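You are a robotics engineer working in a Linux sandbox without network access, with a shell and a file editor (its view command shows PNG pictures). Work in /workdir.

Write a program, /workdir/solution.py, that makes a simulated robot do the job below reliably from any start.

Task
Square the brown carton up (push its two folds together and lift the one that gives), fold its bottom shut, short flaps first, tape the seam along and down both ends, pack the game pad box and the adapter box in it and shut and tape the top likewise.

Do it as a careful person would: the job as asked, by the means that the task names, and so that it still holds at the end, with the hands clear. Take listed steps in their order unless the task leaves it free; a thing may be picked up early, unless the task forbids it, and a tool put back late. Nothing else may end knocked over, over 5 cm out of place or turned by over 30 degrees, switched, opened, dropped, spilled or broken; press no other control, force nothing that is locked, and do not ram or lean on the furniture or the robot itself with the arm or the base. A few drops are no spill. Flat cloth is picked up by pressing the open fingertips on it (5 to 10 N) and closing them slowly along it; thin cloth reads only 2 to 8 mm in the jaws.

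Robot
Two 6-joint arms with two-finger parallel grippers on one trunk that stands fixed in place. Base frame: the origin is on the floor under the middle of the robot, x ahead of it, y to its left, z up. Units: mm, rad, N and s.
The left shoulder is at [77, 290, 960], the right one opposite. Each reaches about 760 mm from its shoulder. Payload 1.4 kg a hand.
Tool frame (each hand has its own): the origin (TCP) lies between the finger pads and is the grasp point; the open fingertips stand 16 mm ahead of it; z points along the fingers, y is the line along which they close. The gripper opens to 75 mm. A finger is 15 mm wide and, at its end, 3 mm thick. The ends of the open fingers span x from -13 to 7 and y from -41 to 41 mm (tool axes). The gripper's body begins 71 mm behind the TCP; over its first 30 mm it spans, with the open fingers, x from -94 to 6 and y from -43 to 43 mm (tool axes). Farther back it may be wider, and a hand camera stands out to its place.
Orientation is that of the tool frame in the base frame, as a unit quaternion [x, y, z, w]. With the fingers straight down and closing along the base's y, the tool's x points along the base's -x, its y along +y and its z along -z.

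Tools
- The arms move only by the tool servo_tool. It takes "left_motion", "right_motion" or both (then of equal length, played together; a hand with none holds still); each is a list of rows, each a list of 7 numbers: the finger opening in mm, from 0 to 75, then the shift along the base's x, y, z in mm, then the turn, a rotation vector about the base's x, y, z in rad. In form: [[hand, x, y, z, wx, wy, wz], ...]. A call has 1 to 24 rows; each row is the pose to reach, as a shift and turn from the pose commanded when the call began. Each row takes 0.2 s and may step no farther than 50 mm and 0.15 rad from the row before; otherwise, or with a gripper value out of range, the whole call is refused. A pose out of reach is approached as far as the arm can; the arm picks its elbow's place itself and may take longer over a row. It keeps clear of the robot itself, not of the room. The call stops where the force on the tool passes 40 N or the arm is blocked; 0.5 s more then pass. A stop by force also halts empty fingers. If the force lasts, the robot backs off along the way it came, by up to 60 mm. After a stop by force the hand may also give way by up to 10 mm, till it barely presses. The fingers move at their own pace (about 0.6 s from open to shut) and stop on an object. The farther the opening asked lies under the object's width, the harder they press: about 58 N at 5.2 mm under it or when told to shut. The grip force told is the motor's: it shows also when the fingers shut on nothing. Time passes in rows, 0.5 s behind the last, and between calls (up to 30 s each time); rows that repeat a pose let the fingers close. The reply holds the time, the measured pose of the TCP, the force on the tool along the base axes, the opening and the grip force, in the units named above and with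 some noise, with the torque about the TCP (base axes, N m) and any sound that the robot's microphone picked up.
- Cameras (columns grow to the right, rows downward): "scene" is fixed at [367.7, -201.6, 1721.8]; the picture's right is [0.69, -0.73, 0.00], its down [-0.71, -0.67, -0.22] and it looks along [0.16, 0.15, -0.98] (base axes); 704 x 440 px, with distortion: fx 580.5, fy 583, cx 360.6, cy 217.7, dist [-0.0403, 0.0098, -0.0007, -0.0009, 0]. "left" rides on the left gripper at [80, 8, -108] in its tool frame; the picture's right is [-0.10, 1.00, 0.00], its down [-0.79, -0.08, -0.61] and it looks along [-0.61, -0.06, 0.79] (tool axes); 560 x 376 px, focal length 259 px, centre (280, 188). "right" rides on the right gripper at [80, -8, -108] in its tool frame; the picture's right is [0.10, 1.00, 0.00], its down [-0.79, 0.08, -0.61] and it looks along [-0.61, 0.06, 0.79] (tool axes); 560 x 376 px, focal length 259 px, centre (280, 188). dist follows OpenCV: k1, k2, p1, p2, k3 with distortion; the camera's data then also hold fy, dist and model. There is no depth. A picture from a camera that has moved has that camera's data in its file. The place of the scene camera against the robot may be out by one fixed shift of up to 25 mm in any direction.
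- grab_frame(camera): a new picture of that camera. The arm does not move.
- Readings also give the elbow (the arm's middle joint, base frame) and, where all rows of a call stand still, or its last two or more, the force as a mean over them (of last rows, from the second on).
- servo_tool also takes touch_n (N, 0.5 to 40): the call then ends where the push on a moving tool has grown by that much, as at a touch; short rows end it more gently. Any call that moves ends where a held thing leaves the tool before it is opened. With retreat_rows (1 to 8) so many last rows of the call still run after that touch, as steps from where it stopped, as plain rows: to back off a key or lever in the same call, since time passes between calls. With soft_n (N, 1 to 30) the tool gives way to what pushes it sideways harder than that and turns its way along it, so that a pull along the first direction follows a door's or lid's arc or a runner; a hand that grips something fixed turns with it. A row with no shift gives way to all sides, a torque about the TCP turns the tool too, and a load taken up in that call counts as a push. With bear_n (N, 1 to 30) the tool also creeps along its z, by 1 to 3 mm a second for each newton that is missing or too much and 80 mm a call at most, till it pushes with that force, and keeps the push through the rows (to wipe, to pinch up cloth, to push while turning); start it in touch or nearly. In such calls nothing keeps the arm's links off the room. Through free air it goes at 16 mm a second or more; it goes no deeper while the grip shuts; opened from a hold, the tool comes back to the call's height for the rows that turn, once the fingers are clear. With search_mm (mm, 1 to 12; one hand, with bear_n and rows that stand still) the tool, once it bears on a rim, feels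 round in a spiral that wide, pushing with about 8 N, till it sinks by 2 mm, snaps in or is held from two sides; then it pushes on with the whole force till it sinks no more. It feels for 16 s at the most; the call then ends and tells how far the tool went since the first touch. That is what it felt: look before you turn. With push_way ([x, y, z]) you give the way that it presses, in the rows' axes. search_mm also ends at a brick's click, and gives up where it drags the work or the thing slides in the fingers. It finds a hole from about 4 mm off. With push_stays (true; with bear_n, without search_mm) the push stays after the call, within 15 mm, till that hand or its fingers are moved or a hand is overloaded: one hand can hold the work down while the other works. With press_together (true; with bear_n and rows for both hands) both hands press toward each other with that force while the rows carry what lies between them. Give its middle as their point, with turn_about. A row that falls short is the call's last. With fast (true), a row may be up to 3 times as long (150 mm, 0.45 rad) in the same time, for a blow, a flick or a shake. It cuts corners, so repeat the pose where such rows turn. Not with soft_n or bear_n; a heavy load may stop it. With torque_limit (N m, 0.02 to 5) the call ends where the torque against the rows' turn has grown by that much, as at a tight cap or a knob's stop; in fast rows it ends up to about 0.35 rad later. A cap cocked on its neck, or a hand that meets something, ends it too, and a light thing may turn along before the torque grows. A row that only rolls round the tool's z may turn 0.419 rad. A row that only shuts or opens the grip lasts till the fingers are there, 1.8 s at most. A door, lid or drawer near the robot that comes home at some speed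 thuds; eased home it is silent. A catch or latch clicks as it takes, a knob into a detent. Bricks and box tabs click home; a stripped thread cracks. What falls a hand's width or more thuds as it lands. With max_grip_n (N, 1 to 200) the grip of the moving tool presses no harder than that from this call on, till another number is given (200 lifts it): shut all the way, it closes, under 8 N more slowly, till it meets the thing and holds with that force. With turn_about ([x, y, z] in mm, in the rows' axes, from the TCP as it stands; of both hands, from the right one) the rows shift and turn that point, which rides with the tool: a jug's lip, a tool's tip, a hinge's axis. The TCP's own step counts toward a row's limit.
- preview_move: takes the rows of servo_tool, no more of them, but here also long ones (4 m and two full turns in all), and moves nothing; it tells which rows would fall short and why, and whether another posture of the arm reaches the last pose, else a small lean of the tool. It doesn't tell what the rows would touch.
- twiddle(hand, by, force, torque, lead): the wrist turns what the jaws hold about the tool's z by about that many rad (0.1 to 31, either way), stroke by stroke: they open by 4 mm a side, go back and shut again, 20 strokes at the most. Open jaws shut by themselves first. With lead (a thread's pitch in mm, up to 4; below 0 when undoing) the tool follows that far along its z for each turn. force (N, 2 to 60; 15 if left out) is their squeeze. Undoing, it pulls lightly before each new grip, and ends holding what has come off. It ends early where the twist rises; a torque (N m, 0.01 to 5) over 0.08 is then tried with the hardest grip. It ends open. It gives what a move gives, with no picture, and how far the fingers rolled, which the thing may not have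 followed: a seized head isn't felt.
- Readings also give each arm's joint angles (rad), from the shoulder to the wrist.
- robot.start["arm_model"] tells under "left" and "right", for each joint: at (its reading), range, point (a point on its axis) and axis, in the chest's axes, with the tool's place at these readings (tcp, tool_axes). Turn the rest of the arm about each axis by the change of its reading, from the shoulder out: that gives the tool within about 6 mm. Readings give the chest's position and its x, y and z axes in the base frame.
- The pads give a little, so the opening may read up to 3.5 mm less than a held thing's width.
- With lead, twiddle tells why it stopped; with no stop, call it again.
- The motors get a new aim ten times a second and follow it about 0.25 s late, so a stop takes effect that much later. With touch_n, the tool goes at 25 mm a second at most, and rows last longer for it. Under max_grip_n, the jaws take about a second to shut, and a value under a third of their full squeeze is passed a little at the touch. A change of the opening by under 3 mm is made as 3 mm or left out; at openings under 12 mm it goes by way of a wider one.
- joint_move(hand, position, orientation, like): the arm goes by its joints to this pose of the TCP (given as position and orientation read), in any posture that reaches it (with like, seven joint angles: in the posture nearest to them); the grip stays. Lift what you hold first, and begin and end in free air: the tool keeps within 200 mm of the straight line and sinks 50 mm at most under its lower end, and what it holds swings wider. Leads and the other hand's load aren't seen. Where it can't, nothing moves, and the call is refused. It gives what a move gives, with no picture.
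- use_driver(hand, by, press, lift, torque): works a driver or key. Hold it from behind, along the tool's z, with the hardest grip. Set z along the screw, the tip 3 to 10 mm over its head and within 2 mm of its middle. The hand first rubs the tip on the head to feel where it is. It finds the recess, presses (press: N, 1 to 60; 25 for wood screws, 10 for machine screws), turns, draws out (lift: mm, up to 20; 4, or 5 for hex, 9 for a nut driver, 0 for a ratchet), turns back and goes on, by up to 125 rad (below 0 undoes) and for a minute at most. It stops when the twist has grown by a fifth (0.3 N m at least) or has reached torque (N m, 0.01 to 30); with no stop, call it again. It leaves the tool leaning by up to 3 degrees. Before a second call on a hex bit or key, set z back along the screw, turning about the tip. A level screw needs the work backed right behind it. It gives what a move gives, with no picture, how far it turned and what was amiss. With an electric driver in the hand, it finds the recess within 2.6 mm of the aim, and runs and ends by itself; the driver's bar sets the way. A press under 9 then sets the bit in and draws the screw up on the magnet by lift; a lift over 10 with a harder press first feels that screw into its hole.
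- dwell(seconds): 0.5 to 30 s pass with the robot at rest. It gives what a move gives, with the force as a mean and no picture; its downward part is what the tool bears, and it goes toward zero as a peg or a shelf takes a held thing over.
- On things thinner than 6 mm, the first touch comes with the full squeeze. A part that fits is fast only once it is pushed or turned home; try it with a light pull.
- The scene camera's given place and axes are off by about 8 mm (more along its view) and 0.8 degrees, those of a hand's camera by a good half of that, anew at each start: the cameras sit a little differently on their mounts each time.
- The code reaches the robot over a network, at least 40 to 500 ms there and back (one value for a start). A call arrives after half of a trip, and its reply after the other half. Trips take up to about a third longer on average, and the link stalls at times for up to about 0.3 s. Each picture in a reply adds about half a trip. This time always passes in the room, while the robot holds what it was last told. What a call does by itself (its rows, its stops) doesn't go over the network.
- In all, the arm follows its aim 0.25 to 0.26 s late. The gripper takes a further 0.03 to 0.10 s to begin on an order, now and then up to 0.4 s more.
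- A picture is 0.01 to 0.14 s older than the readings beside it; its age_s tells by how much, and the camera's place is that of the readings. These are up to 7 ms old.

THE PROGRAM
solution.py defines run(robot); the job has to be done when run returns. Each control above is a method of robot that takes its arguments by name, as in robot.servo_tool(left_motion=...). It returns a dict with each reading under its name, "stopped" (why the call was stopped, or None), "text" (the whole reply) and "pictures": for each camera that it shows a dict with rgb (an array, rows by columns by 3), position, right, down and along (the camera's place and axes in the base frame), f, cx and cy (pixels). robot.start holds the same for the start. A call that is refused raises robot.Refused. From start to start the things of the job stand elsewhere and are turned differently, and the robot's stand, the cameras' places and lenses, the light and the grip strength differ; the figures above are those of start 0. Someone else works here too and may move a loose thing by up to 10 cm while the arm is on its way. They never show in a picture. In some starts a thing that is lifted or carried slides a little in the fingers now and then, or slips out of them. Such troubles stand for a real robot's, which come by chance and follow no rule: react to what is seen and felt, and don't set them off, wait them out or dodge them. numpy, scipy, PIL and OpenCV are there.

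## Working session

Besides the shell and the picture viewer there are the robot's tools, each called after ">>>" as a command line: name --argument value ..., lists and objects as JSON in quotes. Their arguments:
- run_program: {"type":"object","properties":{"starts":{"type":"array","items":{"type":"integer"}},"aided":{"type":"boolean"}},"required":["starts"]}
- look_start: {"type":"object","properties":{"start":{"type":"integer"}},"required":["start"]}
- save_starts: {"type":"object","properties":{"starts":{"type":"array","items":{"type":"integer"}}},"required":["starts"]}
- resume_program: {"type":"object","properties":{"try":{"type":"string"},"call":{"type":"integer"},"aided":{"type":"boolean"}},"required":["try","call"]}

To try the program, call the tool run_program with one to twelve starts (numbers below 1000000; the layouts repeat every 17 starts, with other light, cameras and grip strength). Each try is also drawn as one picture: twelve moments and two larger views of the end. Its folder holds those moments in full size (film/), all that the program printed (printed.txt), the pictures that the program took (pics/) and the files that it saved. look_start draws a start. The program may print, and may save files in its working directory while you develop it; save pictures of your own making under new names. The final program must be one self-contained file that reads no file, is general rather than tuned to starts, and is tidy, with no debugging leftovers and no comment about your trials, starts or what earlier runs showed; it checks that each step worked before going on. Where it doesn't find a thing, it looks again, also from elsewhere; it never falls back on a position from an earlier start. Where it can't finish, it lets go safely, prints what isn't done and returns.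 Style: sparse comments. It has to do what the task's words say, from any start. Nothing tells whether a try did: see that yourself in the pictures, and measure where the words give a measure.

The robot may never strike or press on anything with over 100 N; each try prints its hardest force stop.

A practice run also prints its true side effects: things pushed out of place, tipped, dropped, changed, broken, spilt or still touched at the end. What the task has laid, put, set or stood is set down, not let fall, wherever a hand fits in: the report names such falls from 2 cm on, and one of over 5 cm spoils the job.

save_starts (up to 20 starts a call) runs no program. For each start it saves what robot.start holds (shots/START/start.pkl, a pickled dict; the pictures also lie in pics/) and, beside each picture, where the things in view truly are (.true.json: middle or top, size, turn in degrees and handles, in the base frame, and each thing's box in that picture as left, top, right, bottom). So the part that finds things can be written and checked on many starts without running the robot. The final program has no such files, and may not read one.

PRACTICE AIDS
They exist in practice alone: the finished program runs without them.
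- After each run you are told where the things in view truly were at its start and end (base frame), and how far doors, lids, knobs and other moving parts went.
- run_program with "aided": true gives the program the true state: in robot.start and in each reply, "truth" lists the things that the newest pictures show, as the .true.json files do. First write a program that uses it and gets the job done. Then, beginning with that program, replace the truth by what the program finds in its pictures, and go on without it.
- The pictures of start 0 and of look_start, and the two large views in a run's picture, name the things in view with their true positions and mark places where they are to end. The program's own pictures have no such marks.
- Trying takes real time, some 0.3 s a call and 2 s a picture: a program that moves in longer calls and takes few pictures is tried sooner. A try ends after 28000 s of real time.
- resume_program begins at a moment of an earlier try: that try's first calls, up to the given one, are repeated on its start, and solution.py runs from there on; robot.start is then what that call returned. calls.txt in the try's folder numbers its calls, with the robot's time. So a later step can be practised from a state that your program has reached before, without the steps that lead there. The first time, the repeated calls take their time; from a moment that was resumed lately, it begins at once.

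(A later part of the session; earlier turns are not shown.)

```bash
cd /workdir && cat prog/6_square.py prog/7_flaps.py
```

```text
# ---------------------------------------------------------------- squaring up

LEFT_FOLD, RIGHT_FOLD = 111.0, -273.4


def leaning(F, y, z, lean, back=0.0):
    """Shut fingers on the middle line of the lying carton's walls, with the hand leaning to the left and back."""
    return F @ tip_at(vec(0, y, z), spin(Y, -back) @ aim((0, -sin(lean), -cos(lean)), -X))


def dragged(start, goal, share):
    """The flat carton's pose on its way from one place to another, turning about its middle."""
    middle = pose((0, -80, 0))
    return blend(placed(*start) @ middle, placed(*goal) @ middle, share) @ inv(middle)


def flat_place(job):
    """The place where the flat carton leaves the hands room at both folds, or None if it lies well enough."""
    now, blocks = job.carton.place, job.blocks(job.carton)[1:]
    rim = np.array([(x, y, 6) for x in np.linspace(-131, 131, 11) for y in np.linspace(-273, 113, 16)
                    if abs(x) > 130 or abs(y + 80) > 190])
    hands = [(leaning(np.eye(4), LEFT_FOLD + 16, 0, 28), "left"), (leaning(np.eye(4), RIGHT_FOLD - 15, 0, 8), "right")]
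    balls = np.vstack([np.c_[at(T, hand_balls(h, 0)[:, :3]), hand_balls(h, 0)[:, 3]] for T, h in hands])
    least = min(distances(at(job.carton.T, rim), blocks).min() - 1, 6)
    best_x = max(435, job.edge + 115)

    def cost(place):
        T = placed(*place)
        tight = np.maximum(0, [12 - distances(at(T, rim), blocks).min(),
                               4 - (distances(at(T, balls[:, :3]), blocks) - balls[:, 3]).min(),
                               job.edge + 25 - at(T, [(-51, 113, 0), (-51, -273, 0)])[:, 0].min(),
                               place[2] - (place[0] - 420) / 4])
        way = min(distances(at(dragged(now, place, t), rim), blocks).min() for t in (0.1, 0.3, 0.5, 0.75))
        return 8 * tight.sum() + 4 * max(least - way, 0) + np.linalg.norm((place - (best_x, -80, -2)) * (0.8, 0.3, 2))

    best = min((vec(*p) for p in product(best_x + np.arange(-40, 31, 10), range(-150, 11, 10), range(-14, 11, 4))), key=cost)
    log('flat place', now, cost(now), best, cost(best))
    return best if cost(now) > cost(best) + 22 else None


def drag(job, goal):
    """Drags the flat carton under two fingertips."""
    arms, carton, holds = job.arms, job.carton, {}

    def on(h, share, z, x, y, roll, lean):
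        R = leaned(h, tip_at(at(carton.T, (x, y, 0)), pointing(roll, 90)), lean)[:3, :3]
        return tip_at(at(dragged(carton.place, goal, share), (x, y, z)), R)

    def pressing(h, share, z, press, pull=0.0):
        T, ahead = (on(h, t, z, *holds[h]) for t in (share, share + 0.01))
        way = (ahead - T)[:3, 3]
        return loaded(h, T, (pull * way / max(np.linalg.norm(way), 0.2) - press * Z, TIP))

    def above():
        for h, ys in (("left", (65, 30, -5)), ("right", (-225, -190))):
            spots = [(x, y) for x in (0, -35, 35, -85, 85) for y in ys
                     if min(at(T, (x, y, 0))[0] for T in (carton.T, placed(*goal))) > job.edge + 25]
            holds[h] = job.easiest(
                [(*spot, roll, lean) for spot in spots or [(85, ys[0])] for roll in (0, -45, 45, -90, 90) for lean in (0, 7, 14)],
                lambda *hold: {h: [on(h, t, z, *hold) for t in (0, 1) for z in (6, 70)]}, carton, width=0,
                cost=lambda x, y, roll, lean: (abs(x) + abs(y - ys[0]) + abs(roll) / 4 + 2 * lean) / 2000)
        return {h: on(h, 0, 70, *holds[h]) for h in HANDS}

    job.approach(carton, above, {h: 0 for h in HANDS})
    arms.go(step=10, rest=1, **{h: [pressing(h, 0, *p) for p in ((20, 0), (8, 4), (6, 8))] for h in HANDS})
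    arms.go(step=7, turn=0.04, rest=2, **{h: [pressing(h, t, 6, 8, 2) for t in np.linspace(0, 1, 5)] for h in HANDS})
    arms.go(step=10, **{h: [pressing(h, 1, *p) for p in ((6, 4), (20, 0), (70, 0))] for h in HANDS})
    carton.place = goal


def lay_straight(job):
    for _ in range(4):
        job.find(job.carton, *HANDS)
        goal = flat_place(job) if job.carton.shape[0] < 8 else None
        if goal is None:
            return
        drag(job, goal)


def bend_open(job):
    """Pushes the two folds together, lifts the right one, and bends the walls so far that they spring back square."""
    arms, carton = job.arms, job.carton
    first = carton.shape[0] if carton.shape[0] > 6 else 0
    touch = {"left": vec(0, LEFT_FOLD, 0), "right": vec(0, RIGHT_FOLD, 0)}

    def across(angle):
        return unit((0, 220 + 160 * cos(angle), -160 * sin(angle)))

    def slid(angle):
        return np.interp(angle, (max(55, first), max(100, first + 15)), (0, np.clip(-170 - carton.place[1], -150, 0)))

    def left(angle, force=0.0, off=(0, 0, 0)):
        _, y, z = touch["left"] + off + vec(0, slid(angle), np.interp(angle, (30, 50), (1, 14)))
        y += np.interp(angle, (30, 50, 90, 115), (0, -6, 4, 12))
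        T = leaning(carton.T, y, z, np.interp(angle, (50, 115), (28, 55)))
        return loaded("left", T, (carton.T[:3, :3] @ vec(0, -force * across(angle)[1], -force * (angle < 35) / 5), TIP))

    def right(angle, force=0.0, off=(0, 0, 0)):
        r, c, s = np.interp(angle, (30, 90), (163, 152)), cos(angle), sin(angle)
        lift = r * s - 5 * max(c, 0) * (angle > 0) + np.interp(angle, (90, 170), (0, 6))
        _, y, z = touch["right"] + off + vec(0, slid(angle) + 163 - r * c - 3 * s, lift)
        push = force * across(angle) if angle <= 115 else vec(0, 1.5, -force)
        T = leaning(carton.T, y, z, np.interp(angle, (40, 115), (8, 38)), np.interp(angle, (40, 100), (0, 14)))
        return loaded("right", T, (carton.T[:3, :3] @ push, TIP))

    def apart(z, y=16.0):
        return {"left": left(first, 0, (0, y + first / 9, z)), "right": right(first, 0, (0, -y, z))}

    def tips():
        return {h: at(inv(carton.T), arms[h].tip) for h in HANDS}

    job.approach(carton, lambda: apart(90 if first < 45 else 50), {h: 0 for h in HANDS})
    arms.go(**apart(15))
    job.confirm(carton, "scene")
    carton.maybe = [{"shape": vec(angle, 0, 0, 0, 0), "doubt": vec(doubt, 0.1, 0.1, 0.1, 0.1)}
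                    for angle, doubt in ((91, 4), (60, 15), (25, 15), (2, 2))]
    if not first:
        arms.go(step=5, rest=2, **apart(-14))
        touch = {h: touch[h] + np.clip(tip - touch[h], -5, 5) * Z for h, tip in tips().items()}
        arms.go(step=5, rest=1, left=left(0, 0, (0, 16, -4)), right=right(0, 0, (0, -15, 0)))
        arms.go(step=3, rest=2, left=left(0, 0, (0, -6, -4)), right=right(0, 0, (0, 8, 0)))
        touch = {h: touch[h] + np.clip(tip - touch[h], -5, 5) * Y for h, tip in tips().items()}
        log('folds', *touch.values())
    else:
        arms.go(step=5, **apart(0, 6))
    for stage in (((2, 6), (2, 10), (8, 22), (15, 18)), ((22, 12), (30, 7), (45, 5.5), (55, 4)),
                  ((65, 4), (75, 4), (90, 4), (100, 4), (115, 4))):
        stage = [step for step in stage if step[0] > first]
        if stage:
            arms.go(left=[left(*step) for step in stage], right=[right(*step) for step in stage], step=10, rest=2)
            log('  arc', stage[-1], *tips().values())
            between_folds = gap(left(stage[-1][0]), right(stage[-1][0]))[0]
            require(abs(gap(arms.left.now, arms.right.now)[0] - between_folds) < 60, "the fold does not lift")
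    arms.go(right=right(116, 8), step=10, rest=2)
    held = tips()["left"][1] - 12 - LEFT_FOLD
    arms.go(left=[shifted(arms.left.now, carton.T[:3, :3] @ vec(0, 25, 40)), leaning(carton.T, held + 230, 170, 45)])
    arms.go(right=[right(125, 7), right(135, 6), right(150, 5)], step=10)
    log('  over', *tips().values())
    arms.wait(10)
    arms.go(right=[right(*step) for step in ((135, 1), (120, 1), (105, 0), (100, 0))]
            + [right(100, 0, (0, -55, 0)), right(100, 0, (0, -100, 60))], step=10)
    carton.place, carton.shape[0] = np.r_[at(carton.T, (0, held + 22, 0))[:2], carton.place[2]], 90


def square_up(job):
    lay_straight(job)
    if job.carton.shape[0] < 82:
        bend_open(job)
        job.travel(**PARK)
        job.find(job.carton, *HANDS)
    require(abs(job.carton.shape[0] - 90) < 8, "the walls do not stand square")


# ---------------------------------------------------------------- moving the carton by a flap

def pinching(crease, heading, pitch, side, twist, out=56):
    """Fingers on both faces of a flap; they point along the heading and down by the pitch, at its crease."""
    z = vec(cos(heading) * cos(pitch), sin(heading) * cos(pitch), -sin(pitch))
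    return pose(crease - out * z, aim(z, side * vec(-sin(heading), cos(heading), 0)) @ spin(Y, twist))


def work_place(job, x, yaw, inset, ways=None):
    """The place near this x where the standing carton has room to turn, stays `inset` behind the table's edge, and
    lets the hands go these ways."""
    ring = np.array([(140 * cos(a), 140 * sin(a), TABLE_Z + 20) for a in range(0, 360, 12)])
    blocks = job.blocks(job.carton)[1:]

    @cache
    def cost(*p):
        return (math.dist(p, (x, -80)) + 4 * max(job.edge + inset - p[0], 0)
                + 3 * max(15 - distances(ring + (*p, 0), blocks).min(), 0)) / 1000

    places = list(product(range(370, 480, 5), range(-150, -40, 5)))
    if ways is None:
        return vec(*min(places, key=lambda p: cost(*p)), yaw)
    return vec(*job.easiest(places, lambda *p: ways(placed(*p, yaw, TABLE_Z + job.carton.height)), job.carton,
                            cost=cost), yaw)


def stand_up(job):
    """Takes the lying tube by its upper near flap and tips it onto its far end."""
    arms, carton, plan = job.arms, job.carton, []

    def way(x, y, heading, twist):
        top = vec(0, -80 * cos(carton.shape[0]), 1.5 + 80 * sin(carton.shape[0]))
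        start = np.r_[at(carton.T, top)[:2], carton.place[2]]

        def tipped(angle, lift, pitch=None):
            *middle, yaw = start + min(angle / 70, 1) * (vec(x, y, heading) - start)
            C = placed(*middle, yaw, TABLE_Z + 131 * sin(angle) + 83 * cos(angle) + lift) @ pose(R=spin(Y, angle))
            return pinching(at(C, top - 51 * X), yaw, pitch or angle + 3, -1, twist, 54)

        steps = [(0, 0, 10), *((angle, 20) for angle in range(10, 71, 10)), (84, 12), (84, -2)]
        poses = [tipped(*step) for step in steps]
        away = shifted(leaned("right", poses[-1], 22), 62 * Z + spin(Z, heading) @ (8 * X))
        return {"right": [shifted(backed(poses[0], 48), 100 * Z), backed(poses[0], 48), *poses, away]}

    def before():
        plan[:] = job.easiest(product(max(job.edge + 130, 405) + vec(0, 20), (-200, -170, -140), (38, 45, 52), (10, 15, 20, 25)),
                              way, carton, cost=lambda x, y, heading, twist: (heading + abs(twist - 15) - y / 10) / 2000)
        return {"right": way(*plan)["right"][0]}

    job.find(carton, "left")
    if carton.stance == ON_LEGS:
        return
    job.approach(carton, before, {"right": 60}, ("scene", "right"))
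    poses = way(*plan)["right"]
    pinch(job, poses[1:3])
    carton.maybe = [{"stance": ON_LEGS, "place": vec(*plan[:3]), "doubt": vec(4, 3, 3, 5, 3)},
                    {"stance": LYING, "place": carton.place}]
    arms.go(right=[loaded("right", T, (Z, 60 * Z)) for T in poses[3:-2]], step=12, turn=0.07)
    arms.go(right=poses[-2], step=5, rest=2)
    arms.fingers(right=45)
    arms.go(right=poses[-1], step=10)
    carton.stance, carton.place = ON_LEGS, vec(*plan[:3])
    job.find(carton, "left")
    require(carton.stance == ON_LEGS, "the carton does not stand")


def pinch(job, way):
    job.arms.go(right=way, step=10, rest=1)
    log('  pinch', job.arms.miss(right=way[-1]))
    require(job.arms.miss(right=way[-1]) < 16, "the fingers do not get over the flap")
    job.arms.fingers(right=0, options={"max_grip_n": 200})
    require(1.2 < job.right.width < 8, "the flap is not between the fingers")


def over_flap(T):
    """The way up from a pinch on a standing flap."""
    return [T, shifted(leaned("right", T, 6), 28 * Z), shifted(leaned("right", T, 15), 58 * Z)]


def carry(job, goal, within=14):
    """Moves the standing carton to this place by its near long flap, in as many goes as the wrist needs."""
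    arms, carton, plan = job.arms, job.carton, []
    lift = 6 if carton.stance == ON_LEGS else 2

    def held(share, side, twist, z=0.0):
        x, y, yaw = carton.place + share * (goal - carton.place)
        crease = at(placed(x, y, yaw, TABLE_Z + carton.height + 4 + z), (-81.5, 80 * cos(carton.shape[0]), 0))
        return pinching(crease, yaw, 87, side, twist)

    def way(share, side, twist):
        return {"right": [*over_flap(held(0, side, twist))[::-1],
                          *(held(t * share, side, twist, lift) for t in (0, 0.33, 0.67, 1)),
                          *over_flap(held(share, side, twist))]}

    def above():
        plan[:] = job.easiest(product((1, 0.8, 0.6, 0.45, 0.3), (-1, 1), range(-25, 26, 5)), way, carton,
                              cost=lambda share, side, twist: 0.3 * (1 - share) + abs(twist) / 3000)
        return {"right": way(*plan)["right"][0]}

    for _ in range(5):
        job.find(carton, "left")
        if np.linalg.norm((carton.place - goal) * (1, 0.6, 2.5)) < within:
            return
        job.approach(carton, above, {"right": 45})
        poses = way(*plan)["right"]
        log('carry', carton.place, goal, plan)
        pinch(job, poses[1:3])
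        arms.go(right=poses[3:-2], step=7, turn=0.06, rest=2)
        arms.fingers(right=36)
        arms.go(right=poses[-2:], step=12)
        carton.place = carton.place + plan[0] * (goal - carton.place)
    raise Failed("the carton does not get to its place")


# ---------------------------------------------------------------- folding the flaps

def on_short_flap(C, hand, angle, off=0.0, force=0.0, x=0.0):
    out = Y * SIDE[hand]
    along, normal = Z * cos(angle) - out * sin(angle), out * cos(angle) + Z * sin(angle)
    R = pointing(-90 * SIDE[hand], np.interp(angle, (0, 90, 135), (42, 50, 62)))
    T = C @ tip_at(x * X + 110 * out + 55 * along + (6 + off) * normal, R)
    return loaded(hand, T, (-force * C[:3, :3] @ normal, TIP))


def push_short_flaps(job, grip, left_x, left_end):
    """Pushes both short flaps in at once, so far that they spring back level, and leaves the hands on them."""
    arms, carton, x = job.arms, job.carton, {"left": left_x, "right": 0}
    carry(job, work_place(job, 400, -7, 100))
    job.approach(carton, lambda: {h: on_short_flap(carton.mouth, h, 0, 40, 0, x[h]) for h in HANDS}, grip)
    C, end = carton.mouth, {"left": left_end, "right": 152}
    arms.go(rest=1, **{h: on_short_flap(C, h, 0, 12, 0, x[h]) for h in HANDS})
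    job.confirm(carton, "scene")
    steps = [(3, 1), (10, 1), *((angle, 3) for angle in range(20, 141, 10)), (152, 4)]
    arms.go(step=6, **{h: [on_short_flap(C, h, min(angle, end[h]), 0, force, x[h]) for angle, force in steps] for h in HANDS})
    log('short', *(at(inv(C), arms[h].tip) for h in HANDS))
    require(arms.miss(**{h: on_short_flap(C, h, end[h], 0, 0, x[h]) for h in HANDS}) < 15, "a short flap does not fold")
    arms.wait(9)
    carton.shape[[RIGHT, LEFT]] = 86
    return C


def off_short_flap(C, hand):
    return [on_short_flap(C, hand, angle) for angle in (130, 110, 90, 70)] + [on_short_flap(C, hand, 60, 50)]


def fold_bottom_short_flaps(job):
    C = push_short_flaps(job, {h: 75 for h in HANDS}, 0, 152)
    job.arms.go(step=8, **{h: off_short_flap(C, h) for h in HANDS})
    job.travel(left=PARK["left"])
    job.find(job.carton, "left")


def fold_top_short_flaps(job):
    """The boxes keep the left flap from being bent far enough, so it is held down till the far long flap catches it."""
    arms, carton = job.arms, job.carton
    if carton.shape[FAR] > 15:
        return
    C = push_short_flaps(job, {"left": 0, "right": 75}, -25, 105)
    holding = loaded("left", C @ tip_at(vec(-30, 66, 0), pointing(-90, 38)), (-4 * Z, TIP))
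    arms.go(step=8, rest=1, left=holding, right=off_short_flap(C, "right"))
    arms.go(right=shifted(arms.right.aim, vec(0, -50, 70)))

    def tucking(angle, twist, out=56):
        return pinching(at(carton.mouth, (81.5, -62, 4)), carton.place[2], 90 - angle, -1, twist, out)

    twist, = job.easiest([(t,) for t in range(-35, -9, 5)], lambda t: {"right": [tucking(0, t, 112), tucking(0, t), tucking(54, t)]},
                         carton, cost=lambda t: abs(t + 20) / 1000)
    job.approach(carton, lambda: {"right": tucking(0, twist, 112)}, {"right": 40})
    pinch(job, [tucking(0, twist)])
    arms.go(step=5, turn=0.04, right=[loaded("right", tucking(angle, twist), (-3 * Z, np.zeros(3)), torque=-0.5 * C[:3, 1])
                                      for angle in (15, 30, 42, 54)])
    arms.wait(5)
    require(job.right.width > 1.2, "the long flap has slipped out")
    arms.go(right=tucking(31, twist), step=5, turn=0.05, rest=1)
    arms.fingers(right=30)
    arms.go(right=tucking(29, twist, 115), step=10)
    arms.go(left=[backed(arms.left.aim, 20), shifted(backed(arms.left.aim, 60), 20 * Z)], step=10)
    carton.shape[FAR] = 29
    job.travel(left=PARK["left"])
    job.find(carton, "left")


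class LongFlap:
    """The far flap with the left hand's shut fingers, or the near one with the right hand's open fingers, at
    `along` on the seam."""

    def __init__(self, C, hand, along, pitches):
        self.hand, self.out, self.pitches = hand, C[:3, 0] * SIDE[hand], pitches
        self.crease = at(C, (80 * SIDE[hand], along, 4))
        self.heading = math.degrees(math.atan2(C[1, 0], C[0, 0])) + (-140 if hand == "left" else 0)

    def normal(self, angle):
        return self.out * cos(angle) + Z * sin(angle)

    def touch(self, angle, radius, off=0.0, force=0.0, push=None):
        tip = self.crease + radius * self.normal(angle + 90) + (8 + off) * self.normal(angle)
        T = tip_at(tip, pointing(self.heading, np.interp(angle, (10, 70), self.pitches)))
        return loaded(self.hand, T, (-force * self.normal(angle if push is None else push), TIP))

    def read(self, arms):
        """The flap's angle and the fingertips' distance from its crease."""
        d = arms[self.hand].tip - self.crease
        radius = math.sqrt(max((d @ self.out) ** 2 + d[2] ** 2 - 64, 1))
        return math.degrees(math.atan2(-d @ self.out, d[2]) + math.atan2(8, radius)), radius


def first_touch(angle):
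    return min(angle, 45) if angle > 15 else -4


def fold(job, flap, back, height):
    """Folds a long flap down in small steps, while the other hand backs the carton at this height."""
    arms, side = job.arms, FAR if flap.hand == "left" else NEAR
    angle, force, radius = first_touch(job.carton.shape[side]), 4.2, 58
    home, backing = flap.crease, at(back.touch(0, height, -1), TIP)
    arms.go(step=8, **{flap.hand: [flap.touch(0, 58, 13), flap.touch(angle, 58, 5 if side == FAR else 8)],
                       back.hand: [back.touch(0, height, 10), back.touch(0, height, 1)]})
    for _ in range(18):
        push = max(angle, 0) + 3
        sideways = force * cos(push)
        arms.go(step=8, **{flap.hand: flap.touch(min(angle + 11, 88), 58 + np.clip((58 - radius) / 2, -8, 8), 0, force, push),
                           back.hand: back.touch(0, height, -1, max(sideways - 0.25 * force * sin(push), 0))})
        give = (arms[back.hand].tip - backing) @ back.out
        flap.crease = home - flap.out * (max(give, -4) + 0.9 * sideways)
        angle, radius = flap.read(arms)
        force = np.clip(-arms[flap.hand].exerted() @ flap.normal(angle), 4.8, 9)
        log('   fold', flap.hand, angle, radius, force, give)
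        require(abs(give) < 35 and 20 < radius < 90, "the carton gives way under a long flap")
        job.carton.shape[side] = max(job.carton.shape[side], angle / 2)
        if angle > 78:
            flap.crease = home - flap.out * max(give, -4)
            arms.go(step=8, rest=2, **{flap.hand: flap.touch(90, 56, 0, 9), back.hand: back.touch(0, height, 6)})
            return
    raise Failed("a long flap does not fold")


def straddling(C, z=0.0, force=0.0, x=0.0, y=75.0):
    """The left hand's open fingers on both long flaps."""
    return loaded("left", C @ tip_at(vec(x, y, 13 + z), pointing(-90, 52)), (-force * Z, TIP))


def long_flaps(C, along, right_pitches):
    return LongFlap(C, "left", along, (30, 40)), LongFlap(C, "right", along, right_pitches)


def fold_far_flap(job):
    """Bends the far long flap down and lets it spring back half way."""
    arms, carton = job.arms, job.carton

    def beside():
        far, near = long_flaps(carton.mouth, 0, (40, 40))
        return {"left": far.touch(0, 60, 30), "right": near.touch(0, 40, 35)}

    job.approach(carton, beside, {"left": 0, "right": 75})
    far, near = long_flaps(carton.mouth, 0, (40, 40))
    fold(job, far, near, 24)
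    arms.wait(6)
    arms.go(step=10, left=[far.touch(70, 58, 5), far.touch(45, 58, 20), far.touch(10, 40, 30)], right=near.touch(0, 40, 35))
    carton.shape[FAR] = 52


def fold_near_flap(job):
    """Folds the near long flap down and keeps it there till the left hand holds both."""
    arms, carton = job.arms, job.carton

    def beside():
        far, near = long_flaps(carton.mouth, -50, (76, 66))
        return {"left": far.touch(0, 10, 30), "right": near.touch(0, 70, 30)}

    job.approach(carton, beside, {"left": 0, "right": 75})
    far, near = long_flaps(carton.mouth, -50, (76, 66))
    fold(job, near, far, -6)
    carton.shape[NEAR] = 90
    arms.go(left=shifted(far.touch(0, 20, 25), 50 * Y))
    hold_shut(job)
    arms.go(step=10, right=[near.touch(90, 56), near.touch(90, 56, 50)])


def hold_shut(job):
    arms, carton = job.arms, job.carton
    job.approach(carton, lambda: {"left": straddling(carton.mouth, 75)}, {"left": 75})
    C = carton.mouth
    arms.go(step=7, rest=2, left=[straddling(C, *step) for step in ((45, 0, -3), (25, 3, -6), (5, 6, -6), (0, 10, -4), (0, 16, -2))])
    log('straddle', at(inv(C), arms.left.tip))
    require(arms.miss(left=straddling(C)) < 25 and at(inv(C), arms.left.tip)[2] < 24, "the long flaps do not lie flat")
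    carton.shape[[NEAR, FAR]] = 90
```

```bash
cd /workdir && cat prog/8_tape.py
```

```text
# ---------------------------------------------------------------- taping

TAPING_GRIP = Gun("", ()).hold(-58, 73, -1)


def right_gun(job):
    """Raises the gun that lies upside down past the upright, and lets it down on its head in a loose grip."""
    arms, gun = job.arms, job.gun
    grip = gun.hold(-118, 50, -1)

    def lowered(place, angle):
        G = placed(*place) @ pose(153 * X, spin(Y, angle)) @ pose((-153, 0, 58), spin(X, 180))
        return pose(at(G, grip[:3, 3]), spin(G[:3, 1], 2.3 * (angle - 50)) @ (G @ grip)[:3, :3])

    def way(*place):
        return {"right": [shifted(lowered(place, 50), 30 * Z), *(lowered(place, angle) for angle in range(50, -1, -10))]}

    place = vec(*job.easiest(product(range(450, 541, 30), (-520, -490, -460), (-30, -10, 10)), way, gun,
                             cost=lambda *p: (math.dist(p, (480, -490, 10)) + job.crowding(gun, p)) / 1000))
    above, down, *arc = way(*place)["right"]
    job.approach(gun, lambda: {"right": shifted(gun.T @ grip, 75 * Z)}, {"right": 55}, ("scene", "right"))
    job.lift("right", gun, grip, 110)
    job.travel(right=above)
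    arms.go(step=8, rest=2, right=down)
    log('  flip', arms.right.tip - at(down, TIP), arms.right.width)
    job.right.carry()
    gun.place = place
    gun.fell(*place[:2])
    arms.fingers(right=0, options={"max_grip_n": 12})
    arms.go(step=8, turn=0.07, rest=2, right=arc)
    log('  flipped', arms.right.tip - at(arc[-1], TIP), arms.right.width)
    arms.fingers(right=55, options={"max_grip_n": 200})
    arms.go(right=shifted(arc[-1], 75 * Z))


def move_gun(job, goal, within):
    """Moves the gun across the table, in as many goes as the wrist needs, and onto its proper side."""
    gun, plan = job.gun, []

    def reached(share):
        end = gun_rest(job) - (0, 0, 18) if gun.upside_down else goal
        return gun.place + share * np.r_[(end - gun.place)[:2], wrap(end[2] - gun.place[2])]

    def above():
        job.fetch(gun)
        grips, whole = gun.grips(), reached(1) - gun.place

        def way(share, k):
            return {"right": [shifted(placed(*gun.place + t * share * whole) @ grips[k], z * Z)
                              for t, z in ((0, 75), (0, 0), (0.5, 20), (1, 0), (1, 75))]}

        share, k = job.easiest(product((1, 0.7, 0.45, 0.25), range(len(grips))), way, gun,
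                               cost=lambda share, k: 0.3 * (1 - share) + k / 200)
        plan[:] = reached(share), grips[k]
        return {"right": way(share, k)["right"][0]}

    for _ in range(9):
        job.find(gun, "right")
        if gun.moved(reached(1)) > within:
            job.approach(gun, above, {"right": 55}, ("scene", "right"))
            place, grip = plan
            job.lift("right", gun, grip, 20)
            job.arms.go(right=shifted(placed(*place) @ grip, 20 * Z), step=12, turn=0.07)
            job.lay("right", place)
        elif gun.upside_down:
            right_gun(job)
        else:
            return
    raise Failed("the tape gun does not get to its place")


def gun_rest(job):
    """A free place where the gun can be taken with the camera toward its head, as taping needs."""
    def cost(x, y, yaw):
        return (math.dist((x, y, 2 * yaw), (435, -505, 110)) + job.crowding(job.gun, (x, y, yaw), job.carton)) / 1000

    return vec(*job.easiest(product(range(390, 481, 15), (-535, -520, -505, -490), (50, 55, 60, 65)),
                            lambda *place: {"right": [shifted(placed(*place) @ TAPING_GRIP, z * Z) for z in (0, 130)]},
                            job.gun, job.carton, cost=cost))


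def ready_gun(job):
    move_gun(job, gun_rest(job), 20)


def take_gun(job):
    gun = job.gun

    def above():
        if job.right.margin(*(shifted(gun.T @ TAPING_GRIP, z * Z) for z in (0, 130))) < 0.02:
            ready_gun(job)
        return {"right": shifted(gun.T @ TAPING_GRIP, 75 * Z)}

    job.approach(gun, above, {"right": 55}, ("scene", "right"))
    job.lift("right", gun, TAPING_GRIP, 130)


def pinning(C, force=0.0, z=0.0, back=0.0, brace=0.0):
    """The left hand's shut fingers on the seam, out of the gun's way, or drawn back from there."""
    T = tip_at(at(C, (10, -45, 15 + z)) + back * Y, pointing(-92 + back / 10, 40))
    force = min(force, 125 / max(gap(T, loaded("left", T, (-Z, TIP)))[0], 1))
    return loaded("left", T, (brace * C[:3, 1] - force * Z, TIP))


def rolling(C, grip, y, z, lean, push=(0, 0)):
    """The hand with the gun's roller at y along the seam and z over the top, pushing along these two."""
    u, v = -cos(lean) * Z - sin(lean) * C[:3, 1], sin(lean) * Z - cos(lean) * C[:3, 1]
    R = np.c_[u, v, np.cross(u, v)]
    T = pose(at(C, (0, y, z + 1.5)) - R @ Gun.ROLLER, R) @ grip
    return loaded("right", T, (C[:3, :3] @ vec(0, *push), at(inv(grip), Gun.ROLLER)))


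def drooped(grip, angle):
    return pose(grip[:3, 3], spin(Y, -angle) @ grip[:3, :3])


def sight_roller(job):
    """Measures with the left hand's camera how far the gun has turned in the fingers, and how far beside and above
    its reckoned place the roller is apart from that."""
    carton, view, hand = job.carton, job.look("left"), job.right.now
    roller = disc(*Gun.ROLLER[:2], 12.3, 5, 53, 6)

    def model(p):
        T, G = nudged(view.T, p[:6]), hand @ inv(drooped(job.gun.grip, p[6]))
        return [(view, T, carton.blocks(), [CARD], [TABLE, GREY]),
                (view, T, at(G, roller) + carton.T[:3, :3] @ (p[7], 0, p[8]), [TAPE], [GREY, CARD])]

    spread = np.r_[4, 4, 4, np.radians([2, 2, 2]), 5, 5, 8]
    fits = [fit(model, np.r_[np.zeros(6), turn, 0, up], spread, (24, 14, 7, 3, 2)) for turn, up in ((2, 6), (2, 16), (9, 8), (-5, 8))]
    p, _, matches = max(fits, key=lambda f: f[2].sum())
    log('@sight', p[6:], matches)
    require(matches[0] > 55 and matches[1] > 22, "the tape gun's roller is not to be seen")
    return p[6:]


class Taping:
    """One strip up the right end, along the seam and down the left end. `felt` is where the gun finds the carton."""

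    def __init__(self, job):
        self.job, self.arms, self.gun, self.felt, self.lean = job, job.arms, job.gun, np.zeros(3), 20

    def roller(self, *where):
        return rolling(self.job.carton.mouth @ pose(self.felt), self.gun.grip, *where)

    def roll(self, *way, step=4, **more):
        self.lean = way[-1][2]
        self.arms.go(right=[self.roller(*where) for where in way], step=step, **more)
        log('@%d,%d' % way[-1][:2], self.place(), self.arms.right.exerted(at(inv(self.gun.grip), Gun.ROLLER)) @ self.job.carton.mouth[:3, :3], len(self.arms.heard), 'SNAP' * self.arms.heard.count('snap'))

    def place(self):
        G = inv(self.job.carton.mouth) @ self.arms.right.now @ inv(self.gun.grip)
        return at(G, Gun.ROLLER) - self.felt - 1.5 * Z

    def line_up(self):
        self.job.approach(self.job.carton, lambda: {"right": self.roller(-190, 65, 20)}, {})
        droop = 0
        for _ in range(3):
            self.roll((-95, 40, 20), step=15, rest=1)
            turn, beside, above = sight_roller(self.job)
            droop += turn
            require(abs(droop - 3) < 10, "the tape gun has turned in the fingers")
            self.gun.grip, self.felt = drooped(self.gun.grip, turn), vec(4 - beside, 0, 5 - above)
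            self.arms.right.carry(self.gun)
            if abs(turn) < 1.5:
                break

    def up_right_end(self):
        self.roll((-152, 30, 15), (-143, -46, 15), step=15)
        self.arms.heard = []
        self.roll((-125, -46, 15, (6.5, 0)), step=6, rest=3)
        require(abs(self.place()[1] + 127.5) < 16, "the roller does not meet the carton's end")
        self.felt[1] = self.place()[1] + 127.5
        self.roll((-125, -22, 15, (6.5, 1)), (-125, -12, 17, (6, 0.5)), step=5)
        self.roll((-125, -6, 18, (2.5, 0.5)), (-124, 4, 19, (1, 0.5)), (-119, 16, 21, (0.5, 0.5)), rest=1)
        self.roll((-108, 18, 23, (0.5, 0)), (-104, 14, 24, (0, -2)), rest=1)
        require(self.place()[2] > 4, "the roller does not climb the edge")
        self.roll((-100, 16, 24, (0, -8)), (-68, 16, 25, (0, -8)), step=5)
        require("rip" in self.arms.heard, "the tape does not stick")

    def along_seam(self):
        """The tape holds the flaps by now; the left hand makes way and then pins the carton behind the gun."""
        C = self.job.carton.mouth
        self.arms.go(left=[straddling(C), straddling(C, 15, y=110), straddling(C, 50, x=70, y=120)])
        self.job.travel({"left": 0}, left=pinning(C, 0, 50, 170))
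        self.roll((-20, 16, 36, (0, -8)), (95, 16, 38, (0, -8)), step=8)
        self.arms.go(left=[pinning(C, 0, 30, 70), pinning(C, 0, 10)])
        self.arms.go(left=pinning(C, 16), step=8, rest=2)

    def down_left_end(self):
        carton, lag = self.job.carton, np.clip(89 - self.place()[1], 0, 15)
        for lead in (lag, lag + 10, lag + 20):
            self.roll((113 + lead, 15, 44, (0, -7)), (120 + lead, 11, 52, (0, -4)), (123 + lead, 2, 57, (-1, -2)),
                      (124, -10, 60, (-1.5, -1)))
            if self.place()[2] < 0:
                break
        require(self.place()[2] < 0, "the roller does not get over the edge")
        end = -51 if carton.stance == ON_LEGS else -45
        self.roll((124, -11, 60, (-6, -1)), step=5, left=pinning(carton.mouth, 16, brace=1.5))
        self.roll((124, end, 60, (-6, -1)), step=3)
        self.arms.heard = []
        for lean in (48, 40, 34, 26):
            self.roll((124, end, lean, (-4.5, -1)), step=15, turn=0.04)
            if "snap" in self.arms.heard:
                break

    def leave(self):
        """Lifts the roller and the left hand off the carton, wherever they are."""
        C, (_, y, z) = self.job.carton.mouth, self.place()
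        if self.arms.right.width < 12:
            return
        if z < 0:
            self.roll((math.copysign(132, y), z + 3, self.lean), step=6)
        if self.arms.miss(left=pinning(C)) < 45:
            self.arms.go(left=[pinning(C), pinning(C, 0, 30, 70), pinning(C, 0, 50, 170)])
        if z < 0:
            y = math.copysign(160, y)
            self.roll((y, z + 10, min(self.lean, 30)), step=8)
        self.roll((y, 55, 25), (min(y, 60), 70, 20), step=15)


def tape_seam(job):
    take_gun(job)
    taping = Taping(job)
    taping.line_up()
    try:
        taping.up_right_end()
        job.carton.taped = True
        taping.along_seam()
        taping.down_left_end()
    finally:
        taping.leave()
    job.set_aside("right", gun_rest(job))
    job.travel(left=PARK["left"])


ACROSS = np.r_[-64:-39:6, -10:11:5, 40:65:6]
SEAM = [(y, 5) for y in range(-100, 101, 20)]


def tape_shows(view, C, rows):
    """For each row (y, z) across the strip's way: is it in plain sight, and is its middle of the tape's colour?"""
    points = at(C, [[(x, y, z) for x in ACROSS] for y, z in rows])
    tint = sample(view.tint, view.project(points), smooth=True)
    orange = np.median((tint[..., 0] - tint[..., 1]).reshape(len(rows), 3, -1), -1)
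    seen = np.isin(view.kinds(points), (CARD, TAPE)).mean(1) > 0.9
    log('   tape', view.camera, rows[0], np.where(seen, 100 * (orange[:, 1] - orange[:, ::2].max(1)), -99).astype(int))
    return np.array([seen, seen & (orange[:, 1] - orange[:, ::2].max(1) > 0.14)])


def bare_part(job):
    """The part of the strip's way that has no tape, if any; where the tape does not show, the hands look, too."""
    job.find(job.carton, "left")
    C = job.carton.mouth
    parts = [("seam", "right", SEAM, Z, unit(Z - 0.6 * C[:3, 0]))]
    for h in HANDS:
        out = SIDE[h] * C[:3, 1]
        parts.append((h + " end", h, [(113 * SIDE[h], z) for z in (-18, -24, -30, -36)], out, unit(out + 0.5 * Z)))
    for name, hand, rows, normal, best in parts:
        target = at(C, (0, *np.mean(rows, 0)))
        known = tape_shows(job.look("scene"), C, rows) if rows is SEAM else np.zeros((2, len(rows)), bool)
        if known[1].mean() < 0.85:
            places = [T for _, T in job.viewpoints(hand, target, 160, 300, 200, normal, 66, 0.7)]
            places.sort(key=lambda T: -unit(at(T, CAMERA[hand]) - target) @ best)
            log('   places', name, len(places))
            for T in places[::len(places) // 6 + 1][:3]:
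                job.travel(**{hand: T})
                known |= tape_shows(job.look(hand), C, rows)
                if known[1].mean() > 0.7:
                    break
            job.travel(**{hand: PARK[hand]})
        if (known[0] & ~known[1]).mean() > 0.2:
            return name
    return None


def face_seam(job):
    grip = job.gun.grip = drooped(TAPING_GRIP, 3)

    def ways(C):
        far = LongFlap(C, "left", -50, (30, 40))
        return {"left": [pinning(C, 0, 10), far.touch(0, 20, 30)],
                "right": [rolling(C, grip, 125, -25, 60, (-6, -1)), rolling(C, grip, -140, -46, 15)]}

    job.right.carry(job.gun)
    place = work_place(job, 422, 60, 122, ways)
    job.right.carry()
    carry(job, place)


def seal(job):
    """Folds the long flaps and tapes them; what an earlier attempt has done is built on."""
    carton = job.carton
    ready_gun(job)
    job.find(carton, "left")
    if carton.shape[NEAR] < 15:
        face_seam(job)
        fold_far_flap(job)
    bare = bare_part(job) if carton.taped else "seam"
    if bare is None:
        return
    if bare != "seam":
        hold_shut(job)
    else:
        carton.shape[[NEAR, FAR]] = np.minimum(carton.shape[[NEAR, FAR]], 52)
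        fold_near_flap(job)
    tape_seam(job)
    bare = bare_part(job)
    require(bare is None, f"tape is missing on the {bare}")
```

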